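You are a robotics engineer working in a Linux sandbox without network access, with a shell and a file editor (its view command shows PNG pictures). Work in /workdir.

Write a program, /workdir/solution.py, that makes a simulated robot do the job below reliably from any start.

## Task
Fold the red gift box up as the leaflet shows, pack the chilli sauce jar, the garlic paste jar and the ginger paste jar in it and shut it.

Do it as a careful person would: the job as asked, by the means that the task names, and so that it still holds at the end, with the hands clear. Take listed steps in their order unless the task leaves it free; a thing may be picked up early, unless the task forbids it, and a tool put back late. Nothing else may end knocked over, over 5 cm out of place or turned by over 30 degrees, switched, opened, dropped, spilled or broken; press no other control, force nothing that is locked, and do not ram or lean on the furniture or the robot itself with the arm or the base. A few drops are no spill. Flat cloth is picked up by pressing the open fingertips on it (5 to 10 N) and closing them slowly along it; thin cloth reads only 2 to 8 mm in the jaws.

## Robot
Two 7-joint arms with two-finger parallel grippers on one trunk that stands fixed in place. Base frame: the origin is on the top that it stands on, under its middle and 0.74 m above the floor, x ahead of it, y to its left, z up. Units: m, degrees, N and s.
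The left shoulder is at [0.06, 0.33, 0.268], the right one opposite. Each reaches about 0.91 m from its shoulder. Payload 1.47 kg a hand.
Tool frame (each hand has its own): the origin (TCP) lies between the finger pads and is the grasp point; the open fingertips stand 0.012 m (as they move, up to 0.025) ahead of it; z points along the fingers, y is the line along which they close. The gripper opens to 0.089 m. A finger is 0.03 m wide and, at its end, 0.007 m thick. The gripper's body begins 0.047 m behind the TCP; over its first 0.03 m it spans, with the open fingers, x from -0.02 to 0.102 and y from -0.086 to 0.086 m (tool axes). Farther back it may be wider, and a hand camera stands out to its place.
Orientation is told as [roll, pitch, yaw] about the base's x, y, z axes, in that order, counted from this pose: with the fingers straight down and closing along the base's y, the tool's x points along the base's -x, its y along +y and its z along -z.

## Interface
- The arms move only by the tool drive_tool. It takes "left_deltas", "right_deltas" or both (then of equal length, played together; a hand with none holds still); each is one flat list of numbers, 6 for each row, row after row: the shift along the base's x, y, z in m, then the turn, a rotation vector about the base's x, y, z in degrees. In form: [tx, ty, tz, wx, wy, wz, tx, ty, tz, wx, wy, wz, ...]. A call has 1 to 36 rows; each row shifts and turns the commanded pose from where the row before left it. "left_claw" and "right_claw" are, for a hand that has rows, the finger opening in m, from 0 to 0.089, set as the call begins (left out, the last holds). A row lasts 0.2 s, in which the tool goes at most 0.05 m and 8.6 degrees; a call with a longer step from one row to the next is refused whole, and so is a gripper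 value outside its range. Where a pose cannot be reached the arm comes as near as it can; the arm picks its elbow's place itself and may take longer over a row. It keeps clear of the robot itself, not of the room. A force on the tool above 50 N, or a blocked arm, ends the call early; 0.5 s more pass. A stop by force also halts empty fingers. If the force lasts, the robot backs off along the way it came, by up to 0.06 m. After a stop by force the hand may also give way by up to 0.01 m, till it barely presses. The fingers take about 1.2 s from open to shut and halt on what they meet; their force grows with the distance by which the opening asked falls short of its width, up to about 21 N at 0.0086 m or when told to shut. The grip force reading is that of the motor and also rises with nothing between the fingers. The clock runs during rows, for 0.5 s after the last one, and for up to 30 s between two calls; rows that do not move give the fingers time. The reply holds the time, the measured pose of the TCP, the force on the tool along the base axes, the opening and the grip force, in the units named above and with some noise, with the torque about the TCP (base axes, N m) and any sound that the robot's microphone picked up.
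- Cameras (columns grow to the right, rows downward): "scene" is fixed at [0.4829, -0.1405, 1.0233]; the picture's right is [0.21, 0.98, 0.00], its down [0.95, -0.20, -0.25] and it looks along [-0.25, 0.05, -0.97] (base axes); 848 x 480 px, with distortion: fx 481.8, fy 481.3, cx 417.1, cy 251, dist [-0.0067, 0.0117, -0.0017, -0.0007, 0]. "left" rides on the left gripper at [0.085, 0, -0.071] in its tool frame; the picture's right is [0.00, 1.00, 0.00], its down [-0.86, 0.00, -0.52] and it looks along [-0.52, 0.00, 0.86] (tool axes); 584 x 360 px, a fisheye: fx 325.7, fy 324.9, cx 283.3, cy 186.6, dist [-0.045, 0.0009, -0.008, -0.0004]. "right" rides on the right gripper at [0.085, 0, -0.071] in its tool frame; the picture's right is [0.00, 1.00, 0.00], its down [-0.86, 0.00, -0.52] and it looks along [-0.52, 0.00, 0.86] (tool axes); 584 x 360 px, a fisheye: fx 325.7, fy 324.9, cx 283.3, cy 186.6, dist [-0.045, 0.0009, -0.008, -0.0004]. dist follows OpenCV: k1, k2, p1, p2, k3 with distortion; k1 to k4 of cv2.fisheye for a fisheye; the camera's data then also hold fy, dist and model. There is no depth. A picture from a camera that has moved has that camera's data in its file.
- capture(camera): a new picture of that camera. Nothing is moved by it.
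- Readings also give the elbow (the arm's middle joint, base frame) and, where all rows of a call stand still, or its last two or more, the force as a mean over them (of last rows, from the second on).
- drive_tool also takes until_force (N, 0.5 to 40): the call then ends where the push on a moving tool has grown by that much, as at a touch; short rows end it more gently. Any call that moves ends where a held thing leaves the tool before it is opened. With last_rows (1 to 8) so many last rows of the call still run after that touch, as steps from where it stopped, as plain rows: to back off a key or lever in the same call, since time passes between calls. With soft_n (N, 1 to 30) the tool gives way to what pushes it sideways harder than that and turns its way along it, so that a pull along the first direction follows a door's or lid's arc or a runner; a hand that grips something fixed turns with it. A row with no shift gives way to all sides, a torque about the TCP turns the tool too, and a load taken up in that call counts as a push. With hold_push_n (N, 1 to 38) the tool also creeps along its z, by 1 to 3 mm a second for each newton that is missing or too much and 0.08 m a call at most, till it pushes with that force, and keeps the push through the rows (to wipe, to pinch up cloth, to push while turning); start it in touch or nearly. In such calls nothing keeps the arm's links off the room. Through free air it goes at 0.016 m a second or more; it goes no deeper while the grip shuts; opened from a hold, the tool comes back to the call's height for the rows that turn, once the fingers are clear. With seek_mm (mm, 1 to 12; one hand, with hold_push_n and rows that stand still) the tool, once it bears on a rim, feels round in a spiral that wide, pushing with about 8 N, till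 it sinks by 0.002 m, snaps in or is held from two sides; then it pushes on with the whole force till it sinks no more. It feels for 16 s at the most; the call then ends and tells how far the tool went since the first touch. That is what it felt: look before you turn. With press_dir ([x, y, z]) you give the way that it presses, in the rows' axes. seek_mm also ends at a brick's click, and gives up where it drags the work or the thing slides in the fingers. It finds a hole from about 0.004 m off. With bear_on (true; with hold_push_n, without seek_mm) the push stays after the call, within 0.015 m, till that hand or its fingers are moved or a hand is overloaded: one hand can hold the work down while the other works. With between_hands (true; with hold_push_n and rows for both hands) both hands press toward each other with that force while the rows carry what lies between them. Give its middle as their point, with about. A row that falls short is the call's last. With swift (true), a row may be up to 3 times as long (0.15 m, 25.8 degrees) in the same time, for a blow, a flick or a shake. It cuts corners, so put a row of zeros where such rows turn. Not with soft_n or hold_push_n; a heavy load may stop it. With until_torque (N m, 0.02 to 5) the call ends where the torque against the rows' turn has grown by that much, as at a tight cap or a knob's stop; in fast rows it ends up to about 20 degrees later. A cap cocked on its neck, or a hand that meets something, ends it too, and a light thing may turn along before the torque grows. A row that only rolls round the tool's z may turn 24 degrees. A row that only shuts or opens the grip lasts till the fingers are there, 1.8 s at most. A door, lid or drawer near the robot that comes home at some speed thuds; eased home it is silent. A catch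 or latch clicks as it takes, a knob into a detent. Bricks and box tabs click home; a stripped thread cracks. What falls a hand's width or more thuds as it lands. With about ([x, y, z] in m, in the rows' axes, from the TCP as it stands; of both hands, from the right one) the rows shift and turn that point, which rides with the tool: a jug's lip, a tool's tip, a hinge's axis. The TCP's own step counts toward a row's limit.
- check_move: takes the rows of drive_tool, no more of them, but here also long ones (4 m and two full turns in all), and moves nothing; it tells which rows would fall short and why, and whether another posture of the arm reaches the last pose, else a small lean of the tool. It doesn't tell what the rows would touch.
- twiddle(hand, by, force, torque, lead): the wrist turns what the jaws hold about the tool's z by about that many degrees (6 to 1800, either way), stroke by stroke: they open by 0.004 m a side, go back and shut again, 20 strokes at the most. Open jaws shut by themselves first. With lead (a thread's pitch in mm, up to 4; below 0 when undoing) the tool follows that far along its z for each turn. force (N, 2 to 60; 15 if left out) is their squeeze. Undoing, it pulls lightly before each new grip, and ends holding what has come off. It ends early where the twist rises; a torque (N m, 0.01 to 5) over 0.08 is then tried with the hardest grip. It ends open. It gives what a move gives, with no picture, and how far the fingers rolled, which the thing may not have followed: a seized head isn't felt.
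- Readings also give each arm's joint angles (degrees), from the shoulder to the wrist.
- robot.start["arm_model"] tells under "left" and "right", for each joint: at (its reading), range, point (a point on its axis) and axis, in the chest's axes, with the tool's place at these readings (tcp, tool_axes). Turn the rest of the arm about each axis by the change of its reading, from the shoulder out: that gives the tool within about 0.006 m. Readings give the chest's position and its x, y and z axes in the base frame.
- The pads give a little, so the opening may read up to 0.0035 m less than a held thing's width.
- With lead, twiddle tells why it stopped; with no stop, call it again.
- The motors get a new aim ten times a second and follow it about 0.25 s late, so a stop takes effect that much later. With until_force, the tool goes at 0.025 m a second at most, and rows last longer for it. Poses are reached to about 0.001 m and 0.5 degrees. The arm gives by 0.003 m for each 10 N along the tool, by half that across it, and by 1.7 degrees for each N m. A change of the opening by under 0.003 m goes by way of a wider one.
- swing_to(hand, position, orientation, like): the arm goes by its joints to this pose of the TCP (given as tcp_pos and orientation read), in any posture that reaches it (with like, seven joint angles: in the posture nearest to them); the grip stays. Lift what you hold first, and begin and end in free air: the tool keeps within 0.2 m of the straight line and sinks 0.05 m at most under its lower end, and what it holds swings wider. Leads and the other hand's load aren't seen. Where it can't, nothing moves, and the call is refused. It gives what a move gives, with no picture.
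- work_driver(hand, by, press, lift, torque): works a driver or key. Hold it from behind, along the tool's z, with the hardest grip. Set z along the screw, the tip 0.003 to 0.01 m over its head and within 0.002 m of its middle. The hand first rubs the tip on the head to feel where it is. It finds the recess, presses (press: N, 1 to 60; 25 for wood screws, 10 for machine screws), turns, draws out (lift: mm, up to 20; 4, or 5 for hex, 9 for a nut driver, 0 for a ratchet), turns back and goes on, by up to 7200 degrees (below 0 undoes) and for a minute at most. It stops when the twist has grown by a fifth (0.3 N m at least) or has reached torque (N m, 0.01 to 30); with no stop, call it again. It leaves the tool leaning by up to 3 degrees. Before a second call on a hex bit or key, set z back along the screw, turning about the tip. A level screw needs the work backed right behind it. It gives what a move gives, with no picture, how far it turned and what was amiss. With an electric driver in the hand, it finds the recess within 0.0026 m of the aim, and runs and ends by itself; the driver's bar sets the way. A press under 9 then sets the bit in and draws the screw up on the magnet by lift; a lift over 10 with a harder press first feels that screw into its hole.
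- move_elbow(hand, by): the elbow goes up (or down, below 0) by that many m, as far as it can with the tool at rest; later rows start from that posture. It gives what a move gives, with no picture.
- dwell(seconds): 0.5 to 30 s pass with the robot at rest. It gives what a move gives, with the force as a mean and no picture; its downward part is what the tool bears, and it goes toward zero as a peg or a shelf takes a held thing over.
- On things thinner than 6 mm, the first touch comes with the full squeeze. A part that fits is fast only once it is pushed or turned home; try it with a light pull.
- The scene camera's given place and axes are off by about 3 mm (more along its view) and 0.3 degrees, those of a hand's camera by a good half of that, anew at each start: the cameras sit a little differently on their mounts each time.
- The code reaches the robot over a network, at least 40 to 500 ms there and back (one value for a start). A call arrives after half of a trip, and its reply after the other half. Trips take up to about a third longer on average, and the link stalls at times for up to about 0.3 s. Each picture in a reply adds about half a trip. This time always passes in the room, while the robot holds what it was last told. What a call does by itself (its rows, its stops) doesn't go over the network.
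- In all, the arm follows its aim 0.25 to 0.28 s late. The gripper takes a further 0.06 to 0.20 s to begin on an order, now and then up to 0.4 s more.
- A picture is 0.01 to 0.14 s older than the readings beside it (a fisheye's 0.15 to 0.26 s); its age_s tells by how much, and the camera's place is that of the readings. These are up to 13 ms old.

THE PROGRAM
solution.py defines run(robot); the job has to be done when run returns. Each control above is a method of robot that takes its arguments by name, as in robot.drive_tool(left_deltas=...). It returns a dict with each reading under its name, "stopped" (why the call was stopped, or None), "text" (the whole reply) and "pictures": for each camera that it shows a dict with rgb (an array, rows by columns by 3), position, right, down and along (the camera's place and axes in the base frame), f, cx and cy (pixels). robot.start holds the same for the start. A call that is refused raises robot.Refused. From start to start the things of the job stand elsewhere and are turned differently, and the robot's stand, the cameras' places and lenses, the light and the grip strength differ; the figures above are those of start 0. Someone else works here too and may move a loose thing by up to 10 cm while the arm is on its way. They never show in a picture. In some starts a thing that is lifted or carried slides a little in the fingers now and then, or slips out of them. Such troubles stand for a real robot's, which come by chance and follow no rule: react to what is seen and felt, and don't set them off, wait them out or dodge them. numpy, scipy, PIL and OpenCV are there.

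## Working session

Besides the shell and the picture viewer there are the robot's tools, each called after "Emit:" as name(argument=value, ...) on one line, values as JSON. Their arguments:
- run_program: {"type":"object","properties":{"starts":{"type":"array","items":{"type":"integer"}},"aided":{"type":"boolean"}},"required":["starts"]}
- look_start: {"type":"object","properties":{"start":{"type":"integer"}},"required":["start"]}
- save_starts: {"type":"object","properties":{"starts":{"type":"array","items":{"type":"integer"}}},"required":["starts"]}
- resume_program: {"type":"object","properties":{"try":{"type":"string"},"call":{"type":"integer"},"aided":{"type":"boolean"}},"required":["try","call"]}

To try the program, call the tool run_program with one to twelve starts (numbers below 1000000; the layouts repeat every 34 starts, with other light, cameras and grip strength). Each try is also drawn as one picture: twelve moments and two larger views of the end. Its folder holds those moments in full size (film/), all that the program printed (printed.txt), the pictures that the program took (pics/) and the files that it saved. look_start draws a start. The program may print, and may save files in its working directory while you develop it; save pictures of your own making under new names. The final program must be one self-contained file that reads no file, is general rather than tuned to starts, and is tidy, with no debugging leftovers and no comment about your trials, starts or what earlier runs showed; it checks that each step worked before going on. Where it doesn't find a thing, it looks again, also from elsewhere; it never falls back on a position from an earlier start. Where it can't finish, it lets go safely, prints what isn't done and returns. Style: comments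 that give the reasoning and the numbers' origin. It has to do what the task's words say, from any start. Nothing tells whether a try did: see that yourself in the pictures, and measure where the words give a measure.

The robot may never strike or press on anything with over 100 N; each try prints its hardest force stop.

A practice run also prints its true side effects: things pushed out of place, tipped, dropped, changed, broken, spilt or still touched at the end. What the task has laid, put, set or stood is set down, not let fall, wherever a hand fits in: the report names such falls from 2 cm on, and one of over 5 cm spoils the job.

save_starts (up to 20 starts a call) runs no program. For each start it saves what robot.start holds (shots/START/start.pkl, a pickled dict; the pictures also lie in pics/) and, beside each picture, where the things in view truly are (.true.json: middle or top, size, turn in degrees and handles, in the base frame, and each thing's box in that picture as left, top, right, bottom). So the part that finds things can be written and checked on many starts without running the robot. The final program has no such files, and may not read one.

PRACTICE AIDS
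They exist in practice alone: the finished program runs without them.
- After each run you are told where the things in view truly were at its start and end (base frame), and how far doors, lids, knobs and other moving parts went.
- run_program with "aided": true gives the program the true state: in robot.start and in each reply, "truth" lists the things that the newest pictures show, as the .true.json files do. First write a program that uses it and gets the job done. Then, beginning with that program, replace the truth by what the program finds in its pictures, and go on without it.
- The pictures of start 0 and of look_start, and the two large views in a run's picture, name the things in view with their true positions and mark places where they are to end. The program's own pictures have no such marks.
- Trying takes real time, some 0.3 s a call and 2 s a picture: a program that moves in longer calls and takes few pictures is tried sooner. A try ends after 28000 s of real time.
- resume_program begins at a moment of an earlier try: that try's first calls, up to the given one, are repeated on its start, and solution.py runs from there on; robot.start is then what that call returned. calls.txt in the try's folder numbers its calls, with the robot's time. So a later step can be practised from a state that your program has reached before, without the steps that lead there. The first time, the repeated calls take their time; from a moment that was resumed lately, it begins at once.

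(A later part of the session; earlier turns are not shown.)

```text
truly, parts that move: red gift box left inner wall turns from 90 (shut) to 0 (open) degrees: 0 at the start, 0 to 0 on the way, 0 at the end; red gift box left wall top turns from 90 (shut) to 0 (open) degrees: 0 at the start, 0 to 0 on the way, 0 at the end; red gift box left front ear turns from 90 (shut) to 0 (open) degrees: -0 at the start, -0 to -0 on the way, -0 at the end; red gift box left outer wall turns from 90 (shut) to 0 (open) degrees: -0 at the start, -0 to -0 on the way, -0 at the end; red gift box right front ear turns from 90 (shut) to 0 (open) degrees: -0 at the start, -0 to -0 on the way, -0 at the end; red gift box right inner wall turns from 90 (shut) to 0 (open) degrees: 0 at the start, 0 to 0 on the way, 0 at the end; red gift box right wall top turns from 90 (shut) to 0 (open) degrees: 0 at the start, 0 to 0 on the way, 0 at the end; red gift box right outer wall turns from 90 (shut) to 0 (open) degrees: -0 at the start, -0 to -0 on the way, -0 at the end
clear the table: the jar is no longer where it was
clear the table: the jar is no longer where it was
clear the table: the jar is no longer where it was
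clear the table: the jar is no longer where it was
clear the table: the jar is no longer where it was
clear the table: the jar is no longer where it was
[188s] FAILED at 0: it did not work in several tries: box 285,-132,108 err 0.7 0.3 -0.10  ey0.47
ended 0 calls 114 cpu 22

start 8: the program ran to its end; ended at 965 s after 493 calls; force stops 0; side effects: none; picture: runs/061_start8/film.png
truly, at the start (base frame, m): red gift box middle [0.21, 0.102, 0.002], turned 105.0 degrees; chilli sauce jar middle [0.237, 0.387, 0.02], turned 160.0 degrees; red gift box inside top [0.206, 0.101, 0.003], turned 105.0 degrees; garlic paste jar middle [0.357, 0.287, 0.02], turned -81.0 degrees; ginger paste jar middle [0.132, -0.2, 0.02], turned -107.0 degrees; red gift box left front ear middle [0.325, 0.008, 0.002], turned to -0.0 degrees (shut 90.0, open 0.0); red gift box front wall middle [0.296, 0.124, 0.002], turned to 0.0 degrees (shut 90.0, open 0.0); red gift box left outer wall middle [0.243, -0.025, 0.002], turned to -0.0 degrees (shut 90.0, open 0.0); red gift box right front ear middle [0.264, 0.24, 0.002], turned to -0.0 degrees (shut 90.0, open 0.0); red gift box left wall top middle [0.253, -0.06, 0.002], turned to 0.0 degrees (shut 90.0, open 0.0); red gift box left inner wall middle [0.262, -0.094, 0.002], turned to 0.0 degrees (shut 90.0, open 0.0); red gift box right outer wall middle [0.176, 0.228, 0.002], turned to -0.0 degrees (shut 90.0, open 0.0); red gift box left back ear middle [0.156, -0.037, 0.002], turned to 0.0 degrees (shut 90.0, open 0.0); red gift box back wall middle [0.124, 0.079, 0.002], turned to -0.0 degrees (shut 90.0, open 0.0); red gift box right wall top middle [0.167, 0.263, 0.002], turned to 0.0 degrees (shut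 90.0, open 0.0); red gift box right inner wall middle [0.158, 0.297, 0.002], turned to 0.0 degrees (shut 90.0, open 0.0)
truly, at the end (base frame, m): red gift box right wall top middle [0.254, 0.096, 0.067], turned to 75.0 degrees (shut 90.0, open 0.0); red gift box left wall top middle [0.25, -0.094, 0.067], turned to 79.8 degrees (shut 90.0, open 0.0); red gift box right front ear middle [0.29, 0.095, 0.035], turned to 89.5 degrees (shut 90.0, open 0.0); red gift box left front ear middle [0.286, -0.095, 0.035], turned to 89.8 degrees (shut 90.0, open 0.0); red gift box right lid wing middle [0.253, 0.088, 0.041], turned to 89.1 degrees (shut 90.0, open 0.0); red gift box left lid wing middle [0.25, -0.087, 0.041], turned to 89.1 degrees (shut 90.0, open 0.0); red gift box right inner wall middle [0.254, 0.092, 0.036], turned to 104.1 degrees (shut 90.0, open 0.0); red gift box right outer wall middle [0.254, 0.099, 0.034], turned to 89.8 degrees (shut 90.0, open 0.0); red gift box left outer wall middle [0.25, -0.098, 0.034], turned to 89.7 degrees (shut 90.0, open 0.0); red gift box left inner wall middle [0.25, -0.091, 0.036], turned to 99.4 degrees (shut 90.0, open 0.0); red gift box front wall middle [0.313, -0.001, 0.034], turned to 83.1 degrees (shut 90.0, open 0.0); red gift box lid middle [0.252, 0.001, 0.065], turned to 90.6 degrees (shut 90.0, open 0.0); red gift box tuck flap middle [0.306, 0.0, 0.034], turned to 88.8 degrees (shut 90.0, open 0.0); red gift box back wall middle [0.196, 0.002, 0.034], turned to 91.2 degrees (shut 90.0, open 0.0)
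truly, parts that move: red gift box left front ear turns from 90 (shut) to 0 (open) degrees: -0 at the start, -35.9 to 171.6 on the way, 89.8 at the end; red gift box front wall turns from 90 (shut) to 0 (open) degrees: 0 at the start, -7.5 to 149.1 on the way, 83.1 at the end; red gift box left outer wall turns from 90 (shut) to 0 (open) degrees: -0 at the start, -0 to 90.4 on the way, 89.7 at the end; red gift box right front ear turns from 90 (shut) to 0 (open) degrees: -0 at the start, -35.9 to 172 on the way, 89.5 at the end; red gift box left wall top turns from 90 (shut) to 0 (open) degrees: 0 at the start, -0.7 to 92.1 on the way, 79.8 at the end; red gift box left inner wall turns from 90 (shut) to 0 (open) degrees: 0 at the start, -0.6 to 109.8 on the way, 99.4 at the end; red gift box right outer wall turns from 90 (shut) to 0 (open) degrees: -0 at the start, -0.1 to 90.4 on the way, 89.8 at the end; red gift box left back ear turns from 90 (shut) to 0 (open) degrees: 0 at the start, -25.9 to 168 on the way, 89.5 at the end
clear the table: the jar is no longer where it was
ended 11 calls 493 cpu 34

start 9: the program ran to its end; ended at 923 s after 459 calls; force stops 0; side effects: none; picture: runs/061_start9/film.png
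truly, at the start (base frame, m): red gift box middle [0.174, -0.034, 0.002], turned 51.0 degrees; chilli sauce jar middle [0.291, 0.341, 0.02], turned 14.0 degrees; red gift box inside top [0.17, -0.031, 0.003], turned 51.0 degrees; garlic paste jar middle [0.342, 0.253, 0.02], turned -56.0 degrees; ginger paste jar middle [0.274, -0.328, 0.02], turned 33.0 degrees; red gift box right front ear middle [0.317, 0.005, 0.002], turned to -0.0 degrees (shut 90.0, open 0.0); red gift box right inner wall middle [0.299, 0.124, 0.002], turned to 0.0 degrees (shut 90.0, open 0.0); red gift box right wall top middle [0.277, 0.097, 0.002], turned to 0.0 degrees (shut 90.0, open 0.0); red gift box front wall middle [0.243, -0.089, 0.002], turned to 0.0 degrees (shut 90.0, open 0.0); red gift box right outer wall middle [0.255, 0.069, 0.002], turned to -0.0 degrees (shut 90.0, open 0.0); red gift box right back ear middle [0.18, 0.115, 0.002], turned to 0.0 degrees (shut 90.0, open 0.0); red gift box left front ear middle [0.167, -0.182, 0.002], turned to -0.0 degrees (shut 90.0, open 0.0); red gift box right lid wing middle [0.104, 0.163, 0.002], turned to 0.0 degrees (shut 90.0, open 0.0); red gift box left outer wall middle [0.092, -0.136, 0.002], turned to -0.0 degrees (shut 90.0, open 0.0)
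truly, at the end (base frame, m): red gift box right wall top middle [0.252, 0.095, 0.067], turned to 76.9 degrees (shut 90.0, open 0.0); red gift box left wall top middle [0.244, -0.096, 0.067], turned to 80.2 degrees (shut 90.0, open 0.0); red gift box right front ear middle [0.285, 0.093, 0.034], turned to 89.5 degrees (shut 90.0, open 0.0); red gift box right lid wing middle [0.25, 0.087, 0.04], turned to 89.1 degrees (shut 90.0, open 0.0); red gift box right outer wall middle [0.252, 0.098, 0.034], turned to 89.7 degrees (shut 90.0, open 0.0); red gift box right inner wall middle [0.251, 0.091, 0.036], turned to 102.3 degrees (shut 90.0, open 0.0); red gift box left lid wing middle [0.243, -0.088, 0.04], turned to 89.1 degrees (shut 90.0, open 0.0); red gift box left outer wall middle [0.244, -0.099, 0.034], turned to 89.6 degrees (shut 90.0, open 0.0); red gift box left inner wall middle [0.244, -0.092, 0.036], turned to 99.1 degrees (shut 90.0, open 0.0); red gift box front wall middle [0.307, -0.003, 0.034], turned to 86.1 degrees (shut 90.0, open 0.0); red gift box lid middle [0.248, 0.0, 0.064], turned to 91.2 degrees (shut 90.0, open 0.0); red gift box tuck flap middle [0.302, -0.003, 0.033], turned to 88.3 degrees (shut 90.0, open 0.0); red gift box back wall middle [0.192, 0.002, 0.034], turned to 91.2 degrees (shut 90.0, open 0.0)
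truly, parts that move: red gift box right front ear turns from 90 (shut) to 0 (open) degrees: -0 at the start, -25.7 to 169 on the way, 89.5 at the end; red gift box right inner wall turns from 90 (shut) to 0 (open) degrees: 0 at the start, 0 to 110.6 on the way, 102.3 at the end; red gift box right wall top turns from 90 (shut) to 0 (open) degrees: 0 at the start, -0.5 to 81.1 on the way, 76.9 at the end; red gift box front wall turns from 90 (shut) to 0 (open) degrees: 0 at the start, -6.6 to 146.1 on the way, 86.1 at the end; red gift box right outer wall turns from 90 (shut) to 0 (open) degrees: -0 at the start, -0.1 to 90.4 on the way, 89.7 at the end; red gift box right back ear turns from 90 (shut) to 0 (open) degrees: 0 at the start, -27.9 to 169.2 on the way, 89.5 at the end; red gift box left front ear turns from 90 (shut) to 0 (open) degrees: -0 at the start, -25.7 to 169.4 on the way, 89.5 at the end; red gift box right lid wing turns from 90 (shut) to 0 (open) degrees: 0 at the start, 0 to 91.8 on the way, 89.1 at the end
ended 11 calls 459 cpu 28

start 10: the program ran to its end; ended at 974 s after 504 calls; force stops 1, the hardest at 68 N; side effects: none; picture: runs/061_start10/film.png
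truly, at the start (base frame, m): red gift box middle [0.259, -0.089, 0.002], turned 118.0 degrees; chilli sauce jar middle [0.34, 0.157, 0.02], turned -45.0 degrees; red gift box inside top [0.256, -0.091, 0.003], turned 118.0 degrees; garlic paste jar middle [0.158, 0.197, 0.02], turned -174.0 degrees; ginger paste jar middle [0.171, -0.427, 0.02], turned -36.0 degrees; red gift box right front ear middle [0.282, 0.058, 0.002], turned to -0.0 degrees (shut 90.0, open 0.0); red gift box front wall middle [0.338, -0.048, 0.002], turned to 0.0 degrees (shut 90.0, open 0.0); red gift box left inner wall middle [0.353, -0.268, 0.002], turned to 0.0 degrees (shut 90.0, open 0.0); red gift box left wall top middle [0.336, -0.237, 0.002], turned to 0.0 degrees (shut 90.0, open 0.0); red gift box left outer wall middle [0.32, -0.205, 0.002], turned to -0.0 degrees (shut 90.0, open 0.0); red gift box right outer wall middle [0.199, 0.027, 0.002], turned to -0.0 degrees (shut 90.0, open 0.0); red gift box left front ear middle [0.393, -0.155, 0.002], turned to -0.0 degrees (shut 90.0, open 0.0); red gift box right wall top middle [0.182, 0.059, 0.002], turned to 0.0 degrees (shut 90.0, open 0.0); red gift box left back ear middle [0.237, -0.236, 0.002], turned to 0.0 degrees (shut 90.0, open 0.0); red gift box right inner wall middle [0.166, 0.09, 0.002], turned to 0.0 degrees (shut 90.0, open 0.0); red gift box right back ear middle [0.126, -0.023, 0.002], turned to 0.0 degrees (shut 90.0, open 0.0)
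truly, at the end (base frame, m): red gift box left wall top middle [0.244, -0.099, 0.067], turned to 74.8 degrees (shut 90.0, open 0.0); red gift box right wall top middle [0.247, 0.092, 0.067], turned to 81.1 degrees (shut 90.0, open 0.0); red gift box left lid wing middle [0.244, -0.091, 0.041], turned to 89.1 degrees (shut 90.0, open 0.0); red gift box right lid wing middle [0.246, 0.084, 0.041], turned to 89.1 degrees (shut 90.0, open 0.0); red gift box left inner wall middle [0.245, -0.095, 0.036], turned to 104.4 degrees (shut 90.0, open 0.0); red gift box left outer wall middle [0.244, -0.102, 0.034], turned to 89.8 degrees (shut 90.0, open 0.0); red gift box right outer wall middle [0.247, 0.095, 0.034], turned to 89.6 degrees (shut 90.0, open 0.0); red gift box right inner wall middle [0.247, 0.088, 0.036], turned to 98.2 degrees (shut 90.0, open 0.0); red gift box front wall middle [0.304, -0.004, 0.034], turned to 87.1 degrees (shut 90.0, open 0.0); red gift box lid middle [0.245, -0.004, 0.065], turned to 90.7 degrees (shut 90.0, open 0.0); red gift box tuck flap middle [0.3, -0.004, 0.034], turned to 88.9 degrees (shut 90.0, open 0.0); red gift box back wall middle [0.19, -0.003, 0.034], turned to 91.2 degrees (shut 90.0, open 0.0)
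truly, parts that move: red gift box right front ear turns from 90 (shut) to 0 (open) degrees: -0 at the start, -24.3 to 170.7 on the way, 89.5 at the end; red gift box front wall turns from 90 (shut) to 0 (open) degrees: 0 at the start, -3.8 to 145.6 on the way, 87.1 at the end; red gift box left inner wall turns from 90 (shut) to 0 (open) degrees: 0 at the start, -0.1 to 118.3 on the way, 104.4 at the end; red gift box left wall top turns from 90 (shut) to 0 (open) degrees: 0 at the start, -0.6 to 89 on the way, 74.8 at the end; red gift box left outer wall turns from 90 (shut) to 0 (open) degrees: -0 at the start, -0 to 90.6 on the way, 89.8 at the end; red gift box right outer wall turns from 90 (shut) to 0 (open) degrees: -0 at the start, -0.1 to 90.4 on the way, 89.6 at the end; red gift box left front ear turns from 90 (shut) to 0 (open) degrees: -0 at the start, -24.3 to 170.2 on the way, 89.5 at the end; red gift box right wall top turns from 90 (shut) to 0 (open) degrees: 0 at the start, -0.4 to 85.1 on the way, 81.1 at the end
clear the table: the jar is no longer where it was
  STOP 701.5 stopped in row 4 (left hand): the force on the tool passed its limit at 68 N (the readings
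roll a side wall in: stopped in row 4 (left hand): the force on the tool passed its limit at 68 N (the readings are from after the stop); the commanded pose is now the measured one
ended 11 calls 504 cpu 30

start 11: the program ran to its end; ended at 916 s after 489 calls; force stops 0; side effects: none; picture: runs/061_start11/film.png
truly, at the start (base frame, m): red gift box middle [0.241, -0.053, 0.002], turned 81.0 degrees; chilli sauce jar middle [0.181, 0.286, 0.02], turned 131.0 degrees; red gift box inside top [0.237, -0.052, 0.003], turned 81.0 degrees; garlic paste jar middle [0.329, 0.294, 0.02], turned 149.0 degrees; ginger paste jar middle [0.164, -0.561, 0.02], turned 145.0 degrees; red gift box right front ear middle [0.346, 0.053, 0.002], turned to -0.0 degrees (shut 90.0, open 0.0); red gift box right inner wall middle [0.271, 0.147, 0.002], turned to 0.0 degrees (shut 90.0, open 0.0); red gift box right wall top middle [0.266, 0.112, 0.002], turned to 0.0 degrees (shut 90.0, open 0.0); red gift box right outer wall middle [0.261, 0.076, 0.002], turned to -0.0 degrees (shut 90.0, open 0.0); red gift box left front ear middle [0.31, -0.185, 0.002], turned to -0.0 degrees (shut 90.0, open 0.0); red gift box front wall middle [0.329, -0.066, 0.002], turned to 0.0 degrees (shut 90.0, open 0.0); red gift box left wall top middle [0.217, -0.218, 0.002], turned to 0.0 degrees (shut 90.0, open 0.0); red gift box left outer wall middle [0.222, -0.183, 0.002], turned to -0.0 degrees (shut 90.0, open 0.0); red gift box left inner wall middle [0.211, -0.253, 0.002], turned to 0.0 degrees (shut 90.0, open 0.0); red gift box right back ear middle [0.172, 0.079, 0.002], turned to 0.0 degrees (shut 90.0, open 0.0); red gift box left back ear middle [0.137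, -0.159, 0.002], turned to 0.0 degrees (shut 90.0, open 0.0)
truly, at the end (base frame, m): red gift box middle [0.244, -0.002, 0.002], turned 89.0 degrees; red gift box right wall top middle [0.246, 0.093, 0.067], turned to 76.6 degrees (shut 90.0, open 0.0); red gift box left wall top middle [0.243, -0.097, 0.067], turned to 80.9 degrees (shut 90.0, open 0.0); red gift box right front ear middle [0.281, 0.092, 0.035], turned to 89.5 degrees (shut 90.0, open 0.0); red gift box left front ear middle [0.278, -0.098, 0.035], turned to 89.5 degrees (shut 90.0, open 0.0); red gift box right lid wing middle [0.245, 0.085, 0.04], turned to 89.1 degrees (shut 90.0, open 0.0); red gift box left lid wing middle [0.242, -0.09, 0.041], turned to 89.1 degrees (shut 90.0, open 0.0); red gift box right outer wall middle [0.246, 0.096, 0.034], turned to 89.7 degrees (shut 90.0, open 0.0); red gift box right inner wall middle [0.246, 0.089, 0.036], turned to 102.6 degrees (shut 90.0, open 0.0); red gift box left outer wall middle [0.243, -0.101, 0.034], turned to 89.6 degrees (shut 90.0, open 0.0); red gift box left inner wall middle [0.243, -0.094, 0.036], turned to 98.4 degrees (shut 90.0, open 0.0); red gift box front wall middle [0.304, -0.003, 0.034], turned to 84.1 degrees (shut 90.0, open 0.0); red gift box lid middle [0.244, -0.002, 0.065], turned to 90.9 degrees (shut 90.0, open 0.0); red gift box tuck flap middle [0.298, -0.003, 0.033], turned to 88.5 degrees (shut 90.0, open 0.0)
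truly, parts that move: red gift box right front ear turns from 90 (shut) to 0 (open) degrees: -0 at the start, -27.9 to 170.4 on the way, 89.5 at the end; red gift box right inner wall turns from 90 (shut) to 0 (open) degrees: 0 at the start, 0 to 117.7 on the way, 102.6 at the end; red gift box right wall top turns from 90 (shut) to 0 (open) degrees: 0 at the start, -0.6 to 81.8 on the way, 76.6 at the end; red gift box right outer wall turns from 90 (shut) to 0 (open) degrees: -0 at the start, -0.2 to 90.4 on the way, 89.7 at the end; red gift box left front ear turns from 90 (shut) to 0 (open) degrees: -0 at the start, -27.9 to 172 on the way, 89.5 at the end; red gift box front wall turns from 90 (shut) to 0 (open) degrees: 0 at the start, -6.6 to 147.3 on the way, 84.1 at the end; red gift box left wall top turns from 90 (shut) to 0 (open) degrees: 0 at the start, 0 to 91.8 on the way, 80.9 at the end; red gift box left outer wall turns from 90 (shut) to 0 (open) degrees: -0 at the start, -0 to 90.4 on the way, 89.6 at the end
ended 11 calls 489 cpu 29
```

```bash
cd /workdir && ls runs | tail -20 && wc -l src/*.py
```

```text
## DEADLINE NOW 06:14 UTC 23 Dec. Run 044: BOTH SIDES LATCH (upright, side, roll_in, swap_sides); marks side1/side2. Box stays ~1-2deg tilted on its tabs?
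LID PLAN: jars first (row u=-50,0,50 v=-10, jaws along v, vertical hand; awkward jars parked+regrasped at very start). Then holder pinches side (lean fwd), other hand overfolds wing to 130 (cam should draw wings in), swap, wing 2, grip flap from top + rotate to ~110; fork (open jaws on lid back + flap) rotates lid to 65; other hand presses shut.
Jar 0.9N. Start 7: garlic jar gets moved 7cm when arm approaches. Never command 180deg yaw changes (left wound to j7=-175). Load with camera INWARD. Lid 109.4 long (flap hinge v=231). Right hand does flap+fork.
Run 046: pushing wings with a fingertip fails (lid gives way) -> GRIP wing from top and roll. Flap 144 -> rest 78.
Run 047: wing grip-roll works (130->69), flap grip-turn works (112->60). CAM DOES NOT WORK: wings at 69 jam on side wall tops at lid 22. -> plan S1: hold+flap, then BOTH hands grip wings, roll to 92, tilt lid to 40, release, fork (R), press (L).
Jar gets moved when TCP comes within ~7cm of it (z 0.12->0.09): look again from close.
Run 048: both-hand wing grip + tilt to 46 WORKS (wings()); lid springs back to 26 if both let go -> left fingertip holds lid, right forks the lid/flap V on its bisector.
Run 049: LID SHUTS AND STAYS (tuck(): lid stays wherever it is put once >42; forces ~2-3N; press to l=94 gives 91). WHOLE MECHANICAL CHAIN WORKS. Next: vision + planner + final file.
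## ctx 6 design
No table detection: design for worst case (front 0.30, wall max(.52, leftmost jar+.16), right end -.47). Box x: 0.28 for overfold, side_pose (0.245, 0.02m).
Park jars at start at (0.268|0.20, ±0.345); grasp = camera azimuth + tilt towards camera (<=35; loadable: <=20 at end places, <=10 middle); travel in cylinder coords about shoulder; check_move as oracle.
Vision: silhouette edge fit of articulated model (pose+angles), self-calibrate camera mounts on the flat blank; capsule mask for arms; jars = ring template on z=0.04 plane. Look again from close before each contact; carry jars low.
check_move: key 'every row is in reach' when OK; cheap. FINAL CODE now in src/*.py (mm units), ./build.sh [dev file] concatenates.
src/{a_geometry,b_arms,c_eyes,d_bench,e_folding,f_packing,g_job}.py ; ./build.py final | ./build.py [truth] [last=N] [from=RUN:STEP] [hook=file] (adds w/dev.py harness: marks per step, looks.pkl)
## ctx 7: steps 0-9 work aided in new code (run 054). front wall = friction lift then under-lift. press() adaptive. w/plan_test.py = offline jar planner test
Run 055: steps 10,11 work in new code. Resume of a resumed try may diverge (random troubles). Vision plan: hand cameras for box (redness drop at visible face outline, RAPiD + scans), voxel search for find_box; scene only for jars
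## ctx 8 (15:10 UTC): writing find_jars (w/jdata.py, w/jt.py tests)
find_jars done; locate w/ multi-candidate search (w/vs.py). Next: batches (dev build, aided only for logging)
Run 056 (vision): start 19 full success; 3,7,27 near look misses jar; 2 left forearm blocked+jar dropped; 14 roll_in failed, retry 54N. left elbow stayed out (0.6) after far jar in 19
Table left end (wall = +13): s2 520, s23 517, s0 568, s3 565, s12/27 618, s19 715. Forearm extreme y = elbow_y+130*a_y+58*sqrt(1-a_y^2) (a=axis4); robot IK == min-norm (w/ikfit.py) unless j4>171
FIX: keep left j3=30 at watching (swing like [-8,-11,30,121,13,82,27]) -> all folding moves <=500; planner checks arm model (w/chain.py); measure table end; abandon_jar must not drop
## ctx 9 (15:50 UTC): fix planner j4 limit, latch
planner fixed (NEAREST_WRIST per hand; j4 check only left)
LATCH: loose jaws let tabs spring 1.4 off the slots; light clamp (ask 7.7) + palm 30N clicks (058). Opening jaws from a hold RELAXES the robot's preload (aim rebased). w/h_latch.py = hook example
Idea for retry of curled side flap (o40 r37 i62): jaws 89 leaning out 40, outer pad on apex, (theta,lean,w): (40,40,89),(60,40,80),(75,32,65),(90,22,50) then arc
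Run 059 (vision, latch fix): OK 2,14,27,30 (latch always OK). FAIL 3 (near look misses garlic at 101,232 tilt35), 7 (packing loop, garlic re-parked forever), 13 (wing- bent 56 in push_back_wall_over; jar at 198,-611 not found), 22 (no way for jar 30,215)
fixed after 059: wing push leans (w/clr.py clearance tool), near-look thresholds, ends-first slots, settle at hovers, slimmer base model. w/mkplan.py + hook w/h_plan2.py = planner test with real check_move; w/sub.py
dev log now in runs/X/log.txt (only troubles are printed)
059_start14
059_start2
059_start22
059_start27
059_start3
059_start30
059_start7
060_start22
061_start0
061_start10
061_start11
061_start13
061_start22
061_start3
061_start4
061_start5
061_start6
061_start7
061_start8
061_start9
  235 src/a_geometry.py
  187 src/b_arms.py
  393 src/c_eyes.py
  125 src/d_bench.py
  524 src/e_folding.py
  272 src/f_packing.py
   89 src/g_job.py
 1825 total
```

```bash
cd /workdir && cat src/a_geometry.py src/b_arms.py
```

```text
"""Fold the red gift box up, pack the three jars in it and shut it.

The blank is a roll-end mailer. Folded card springs back to about 0.575 of the angle that it was
taken to, so whatever has to stay up by itself is first folded well past its place. The steps
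follow the leaflet: front and back wall, ears, side walls rolled in till their tabs click; then
the jars; then tuck flap, wings and lid. After each step both hands stand back, and a model of the
card is fitted to the pictures to see where the box is and whether the step took.

Lengths are in mm, angles in degrees and forces in N; metres appear only in calls to the robot.
"""
from typing import NamedTuple

import cv2
import numpy as np
from scipy.spatial.transform import Rotation

UP = np.array([0.0, 0.0, 1.0])
SIGN = {"left": 1, "right": -1}
SHOULDER = {"left": np.array([60.0, 330.0]), "right": np.array([60.0, -330.0])}

# Places on the shut fingers, in tool axes: they end 24.3 ahead of the TCP, 29 wide and 13 thick.
TIP = np.array([0.0, 0.0, 24.3])
FAR_EDGE = np.array([-14.5, 0.0, 24.3])  # the edge away from the hand's camera
NEAR_EDGE = np.array([14.5, 0.0, 24.3])
TCP = np.zeros(3)


class Trouble(Exception):
    """A step did not go as planned; the hands get clear and it is tried again."""


class Unfinished(Exception):
    """The job cannot go on."""


# ------------------------------------------------------------------------------------------------
# Geometry
# ------------------------------------------------------------------------------------------------

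def sin(angle):
    return np.sin(np.radians(angle))


def cos(angle):
    return np.cos(np.radians(angle))


def tan(angle):
    return np.tan(np.radians(angle))


def wrap(angle):
    return (angle + 180) % 360 - 180


def vec(*parts):
    return np.array(parts, float)


def length(vectors):
    return np.linalg.norm(vectors, axis=-1)


def dot(a, b):
    return (a * b).sum(axis=-1)


def unit(vectors):
    return vectors / np.maximum(length(vectors), 1e-9)[..., None]


def heading(angle):
    return vec(cos(angle), sin(angle), 0)


def rotation(rotvec):
    return Rotation.from_rotvec(rotvec, degrees=True).as_matrix()


def between(first, last, count):
    """Even steps from first (left out) to last."""
    return np.linspace(first, last, count + 1)[1:]


def tool_axes(top, camera):
    """Axes of a hand whose wrist lies towards `top` and whose camera lies towards `camera`."""
    z = -unit(top)
    x = unit(camera - z * (camera @ z))
    return np.column_stack([x, np.cross(z, x), z])


class Pose(NamedTuple):
    place: np.ndarray
    axes: np.ndarray

    def shifted(self, by):
        return Pose(self.place + by, self.axes)

    def drawn_back(self, by):
        return self.shifted(-by * self.axes[:, 2])

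    def turned(self, rotvec, about):
        turn = rotation(rotvec)
        return Pose(about + turn @ (self.place - about), turn @ self.axes)

    def step_to(self, other):
        """Shift and rotation vector that lead to the other pose."""
        turn = Rotation.from_matrix(other.axes @ self.axes.T).as_rotvec(degrees=True)
        return np.r_[other.place - self.place, turn]


# ------------------------------------------------------------------------------------------------
# The box
# ------------------------------------------------------------------------------------------------
# Box axes: u along the long side, v towards the lid, z up, from the middle of the floor's underside.
# All sizes are measured on the flat blank. The card is 3 thick and hinges at mid-thickness.

HALF_CARD = 1.5
WALL_HINGE, WALL = 56.5, 65.0  # front and back wall: v of the hinge, height
SIDE_HINGE, EAR_HINGE, WING_HINGE = 98.3, 95.0, 87.5  # u of the hinges
SIDE_END = 233.5  # u of the flat side flap's end
LID = 109.4  # from the lid's hinge to the tuck flap's


class Panel(NamedTuple):
    parent: str
    hinge: tuple  # a point (u, v) of the crease
    axis: tuple  # a positive turn about it folds the panel up and in
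    outline: list


def blank_panels():
    """The blank's panels, parents first. Names ending in - and + lie towards -u and +u."""
    def mirrored(half):
        return half + [(-u, v) for u, v in reversed(half)]

    def strip(u0, v0, u1, v1):
        return [(u0, -v0), (u1, -v1), (u1, v1), (u0, v0)]

    panels = {
        "floor": Panel("", (0, 0), (0, 0), mirrored([(98.3, -56.5), (98.3, 56.5)])),
        "front": Panel("floor", (0, -56.5), (-1, 0), mirrored([(95, -121.5), (95, -56.5)])),
        "back": Panel("floor", (0, 56.5), (1, 0), mirrored([(95, 56.5), (95, 121.5)])),
        "lid": Panel("back", (0, 121.5), (1, 0), mirrored([(87.5, 121.5), (87.5, 231)])),
        "flap": Panel("lid", (0, 231), (1, 0), mirrored([(81, 231), (81, 270), (76, 282), (64, 289.5)])),
    }
    ear = [(95, 60), (147.3, 60), (147.3, 103), (122, 117), (95, 119.4)]
    wing = [(87.5, 124), (95, 124), (119, 139.5), (142.5, 169), (142.5, 205), (87.5, 225.5)]
    for sign, end in ((-1, "-"), (1, "+")):
        for name, parent, hinge, outline in (
                ("front ear", "front", 95, [(u, -v) for u, v in ear]),
                ("back ear", "back", 95, ear),
                ("wing", "lid", 87.5, wing),
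                ("outer", "floor", 98.3, strip(98.3, 57.5, 163.4, 57.5)),
                ("ridge", "outer" + end, 163.4, strip(163.4, 55, 170, 55)),
                ("inner", "ridge" + end, 170, strip(170, 54, 233.5, 51))):
            panels[name + end] = Panel(parent, (sign * hinge, 0), (0, -sign),
                                       [(sign * u, v) for u, v in outline])
    return panels


PANELS = blank_panels()


def panel_places(folds):
    """For each panel the turn and shift that take it from the flat blank to its folded place."""
    places = {"": (np.eye(3), np.zeros(3))}
    for name, panel in PANELS.items():
        fold = rotation(vec(*panel.axis, 0) * folds[name])
        hinge = vec(*panel.hinge, HALF_CARD)
        turn, shift = places[panel.parent]
        places[name] = (turn @ fold, shift + turn @ (hinge - fold @ hinge))
    return places


class Box:
    """Where the box is and how far each crease is folded.

    Every step is written once, for a `worker` hand at -u and a `helper` hand at +u. With
    side = -1 the u axis is mirrored and the hands change parts.
    """

    def __init__(self, centre, yaw, folds=()):
        self.centre, self.yaw, self.side = vec(centre[0], centre[1], 0), yaw, 1
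        self.folds = dict.fromkeys(PANELS, 0.0) | dict(folds)

    def face(self, side):
        """Choose the side to work on; returns (worker, helper)."""
        self.side = side
        return ("right", "left") if side > 0 else ("left", "right")

    def near(self, name):
        """The name of such a panel on the worker's side."""
        return name + ("-" if self.side > 0 else "+")

    @property
    def axes(self):
        return rotation(UP * self.yaw) * [self.side, 1, 1]

    def way(self, direction):
        return self.axes @ np.asarray(direction, float)

    def point(self, place):
        return self.centre + self.way(place)

    def lean(self, to_u, to_v, camera=-90):
        """Fingers down, the wrist leaning by these angles; camera towards 0 = +u, -90 = the front."""
        return tool_axes(self.way([tan(to_u), tan(to_v), 1]), self.way(heading(camera)))

    def put(self, place, axes, part=TIP):
        """The pose that brings this part of the hand to this place of the box."""
        return Pose(self.point(place) - axes @ part, axes)

    def place_of(self, pose, part=TIP):
        return self.axes.T @ (pose.place + pose.axes @ part - self.centre)


def on_wall(end, angle, u, reach, gap=0.0):
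    """A place `gap` outside the back (end = 1) or front (-1) wall's plane, `reach` from its hinge."""
    out = gap + HALF_CARD
    return vec(u, end * (WALL_HINGE + reach * cos(angle) + out * sin(angle)),
               HALF_CARD + reach * sin(angle) - out * cos(angle))


def on_lid(tilt, u, reach, inside=0.0, back_wall=88.0):
    """A place `inside` the lid's mid-plane; the lid's tilt counts forward from upright."""
    return vec(u, WALL_HINGE + WALL * cos(back_wall) - reach * sin(tilt) - inside * cos(tilt),
               HALF_CARD + WALL * sin(back_wall) + reach * cos(tilt) - inside * sin(tilt))


def finger_depth(axes, normal):
    """How far the shut fingertips' nearest corner stands out from their middle along a normal."""
    return np.abs(axes.T @ normal) @ [14.5, 6.5, 0]


# ------------------------------------------------------------------------------------------------
# The arms
# ------------------------------------------------------------------------------------------------

FINGERS_DOWN = np.diag([-1.0, 1.0, -1.0])  # the tool's axes at orientation [0, 0, 0]
MAX_ROWS = 36
# Joint angles with the hand over the table's front. The last joint is near its middle, and the left
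# elbow is turned inward by the third one, since a wall may stand only 200 beside that shoulder.
POSTURE = {"left": [-8, -11, 30, 121, 13, 82, 27], "right": [22, -10, 2, 122, 9, 81, 31]}


def as_rows(steps):
    return [float(x) for step in steps for x in (*step[:3] / 1000, *step[3:])]


class Arms:
    """Moves by poses instead of by rows, and keeps the latest readings."""

    def __init__(self, robot):
        self.robot = robot
        self.reading = robot.start
        self.clicks = 0
        self.jaws = {hand: self.width(hand) for hand in SIGN}  # the openings last asked for
        # Rows count from the commanded pose, which under load is not the measured one.
        self.aim = {hand: self.pose(hand) for hand in SIGN}

    def note(self, reply):
        self.reading = reply
        self.clicks += sum(line.count("click") for line in reply["text"].splitlines()
                           if line.startswith("heard"))

    def pose(self, hand):
        turn = Rotation.from_euler("xyz", self.reading[hand + "_orientation"], degrees=True)
        return Pose(1000 * np.array(self.reading[hand + "_tcp_pos"]), turn.as_matrix() @ FINGERS_DOWN)

    def joints(self, hand):
        return np.array(self.reading[hand + "_joint angles"])

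    def force(self, hand):
        return np.array(self.reading.get(hand + "_mean force", self.reading[hand + "_wrist_force"]))

    def width(self, hand):
        return 1000 * self.reading[hand + "_width"]

    def go(self, hand, *poses, jaws=None, **options):
        """Move one hand through poses; see move()."""
        return self.move({hand: list(poses) or [self.aim[hand]]},
                         jaws={} if jaws is None else {hand: jaws}, **options)

    def move(self, paths, jaws=None, step=30, hold=0, touch=None, carrying=False):
        """Move the hands together through their poses, `step` mm a row at most.

        `hold` still rows follow, for the fingers or for a steady force reading. With `touch` the
        move ends where the push has grown by that much; returns whether it ran to its end.
        """
        legs = max(map(len, paths.values()))
        paths = {hand: path + path[-1:] * (legs - len(path)) for hand, path in paths.items()}
        rows, leg_of_row = self.cut_into_rows(paths, step, hold)
        self.jaws.update(jaws or {})
        options = {hand + "_claw": float(width) / 1000 for hand, width in (jaws or {}).items()}
        if touch:
            options["until_force"] = touch
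        for first in range(0, len(leg_of_row), MAX_ROWS):
            deltas = {hand + "_deltas": as_rows(rows[hand][first:first + MAX_ROWS]) for hand in paths}
            self.note(self.robot.drive_tool(**deltas, **options))
            stopped = self.reading["stopped"]
            if not stopped:
                continue
            # A stop sets the aims of both hands to where they are, so a pin has to be put back.
            pins = {hand: [aim] for hand, aim in self.aim.items()
                    if hand not in paths and length(aim.place - self.pose(hand).place) > 3}
            self.aim = {hand: self.pose(hand) for hand in SIGN}
            if "held thing" in stopped and not carrying:
                if pins:
                    self.move(pins, step=2)
                # Card that brushes both fingers and leaves them counts as a held thing, too.
                row = first + int(stopped.split("row ")[1].split()[0].strip(",.:;")) - 1
                leg = leg_of_row[min(row, len(leg_of_row) - 1)]
                return self.move({hand: path[leg:] for hand, path in paths.items()},
                                 jaws, step, hold, touch)
            if touch and "held thing" not in stopped:
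                return False
            raise Trouble(stopped)
        for hand, path in paths.items():
            self.aim[hand] = path[-1]
            # The arm and its fingers give by up to 0.7 mm for each newton.
            miss = length(self.pose(hand).place - path[-1].place) - 0.7 * length(self.force(hand))
            if miss > 8:
                self.aim[hand] = self.pose(hand)
                raise Trouble(f"the {hand} hand fell {miss:.0f} mm short")
        return True

    def cut_into_rows(self, paths, step, hold):
        rows, leg_of_row = {hand: [] for hand in paths}, []
        for leg in range(max(map(len, paths.values()))):
            steps = {hand: (path[leg - 1] if leg else self.aim[hand]).step_to(path[leg])
                     for hand, path in paths.items()}
            count = int(np.ceil(max(max(length(s[:3]) / step, length(s[3:]) / 7, 0.5)
                                    for s in steps.values()) - 1e-6))
            for hand in paths:
                rows[hand] += [steps[hand] / count] * count
            leg_of_row += [leg] * count
        for hand in paths:
            rows[hand] += [np.zeros(6)] * hold
        return rows, leg_of_row + leg_of_row[-1:] * hold

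    def settle(self, hands=SIGN, tolerance=2.5):
        """In free air, mend any offset that a stop or the arm's own error has left in the aims."""
        wanted = {hand: [self.aim[hand]] for hand in hands
                  if length(self.aim[hand].place - self.pose(hand).place) > tolerance}
        if wanted:
            self.aim.update({hand: self.pose(hand) for hand in wanted})
            self.move(wanted, hold=2)

    def swing(self, hand, pose):
        """Go by the joints, into the arm's usual posture."""
        orientation = Rotation.from_matrix(pose.axes @ FINGERS_DOWN).as_euler("xyz", degrees=True)
        self.note(self.robot.swing_to(hand=hand, position=(pose.place / 1000).tolist(),
                                      orientation=orientation.tolist(), like=POSTURE[hand]))
        self.aim[hand] = self.pose(hand) if self.reading["stopped"] else pose

    def skeleton(self, hand, angles):
        """A point on each joint's axis, the axes, and the tool's pose at these joint angles."""
        model = self.robot.start["arm_model"][hand]
        turn, shift, points, axes = np.eye(3), 1000 * vec(*self.reading["chest position"]), [], []
        for point, axis, angle in zip(1000 * np.array(model["point"]), np.array(model["axis"]), angles - model["at"]):
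            points.append(turn @ point + shift)
            axes.append(turn @ axis)
            turn = turn @ rotation(axis * angle)
            shift = points[-1] - turn @ point
        tool = Pose(turn @ (1000 * vec(*model["tcp"])) + shift, turn @ np.array(model["tool_axes"]).T)
        return np.array(points), np.array(axes), tool

    def elbows(self, hand, poses):
        """How far the elbow is bent, and how far to the left it reaches, all along a way. The robot
        takes the least joint motion for each small step, and so does this."""
        angles = self.joints(hand)
        for pose in poses:
            for share in (1 / 4, 1 / 3, 1 / 2, 1, 1):
                points, axes, tool = self.skeleton(hand, angles)
                # The forearm's end is a drum on the elbow's axis, 58 in radius and 130 out.
                yield angles[3], points[3, 1] + 130 * abs(axes[3, 1]) + 58 * length(axes[3, [0, 2]])
                slopes = np.hstack([np.radians(np.cross(axes, tool.place - points)), axes]).T
                angles = angles + np.linalg.lstsq(slopes, share * tool.step_to(pose), rcond=None)[0]

    def can_follow(self, hand, poses, wall):
        """Whether the arm gets through these poses without meeting its limits, the robot or the wall.
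        At the elbow's end, 181, the arm swings it far aside, and on the left that is the wall."""
        if hand == "left" and any(bend > 180 or left > wall - 8 for bend, left in self.elbows(hand, poses)):
            return False
        steps = [a.step_to(b) for a, b in zip([self.aim[hand]] + poses, poses)]
        try:
            verdict = self.robot.check_move(**{hand + "_deltas": as_rows(steps)})
        except self.robot.Refused:
            return False
        return "fall short" not in verdict["text"]

    def press(self, hand, wanted):
        """Build up a push on the card by small steps, till the force on the tool is `wanted`.

        Card slides on the table once the sideways force passes 0.4 of the downward one, so the
        sideways part is kept in proportion all the way. The arm gives by 0.1 to 0.5 mm for each
        newton, depending on its posture, so the gain adapts.
        """
        gain, missing = 0.17, 0.0
        for _ in range(18):
            force = self.force(hand)
            error = wanted - force
            if length(error[:2]) < 0.15 * wanted[2] and -0.35 < error[2] / wanted[2] < 0.1:
                break
            if missing * error[2] < -20:
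                gain = max(0.05, gain / 2)
            elif missing * error[2] > 0 and abs(missing - error[2]) < 4:
                gain = min(0.35, gain * 1.3)
            missing = error[2]
            error[:2] = wanted[:2] * min(1, force[2] / wanted[2]) - force[:2]
            error[2] = np.clip(error[2], -7, 7 if length(error[:2]) < 2 + 0.2 * force[2] else 1)
            self.go(hand, self.aim[hand].shifted(-gain * error * [0.6, 0.6, 1]), step=2, hold=2)
        if self.force(hand)[2] < 0.6 * wanted[2]:
            raise Trouble("the card could not be held down")

    def pinch(self, hand, least, most, what):
        self.go(hand, jaws=0, hold=6)
        if not least < self.width(hand) < most:
            raise Trouble(f"the {what} is not in the jaws")
```

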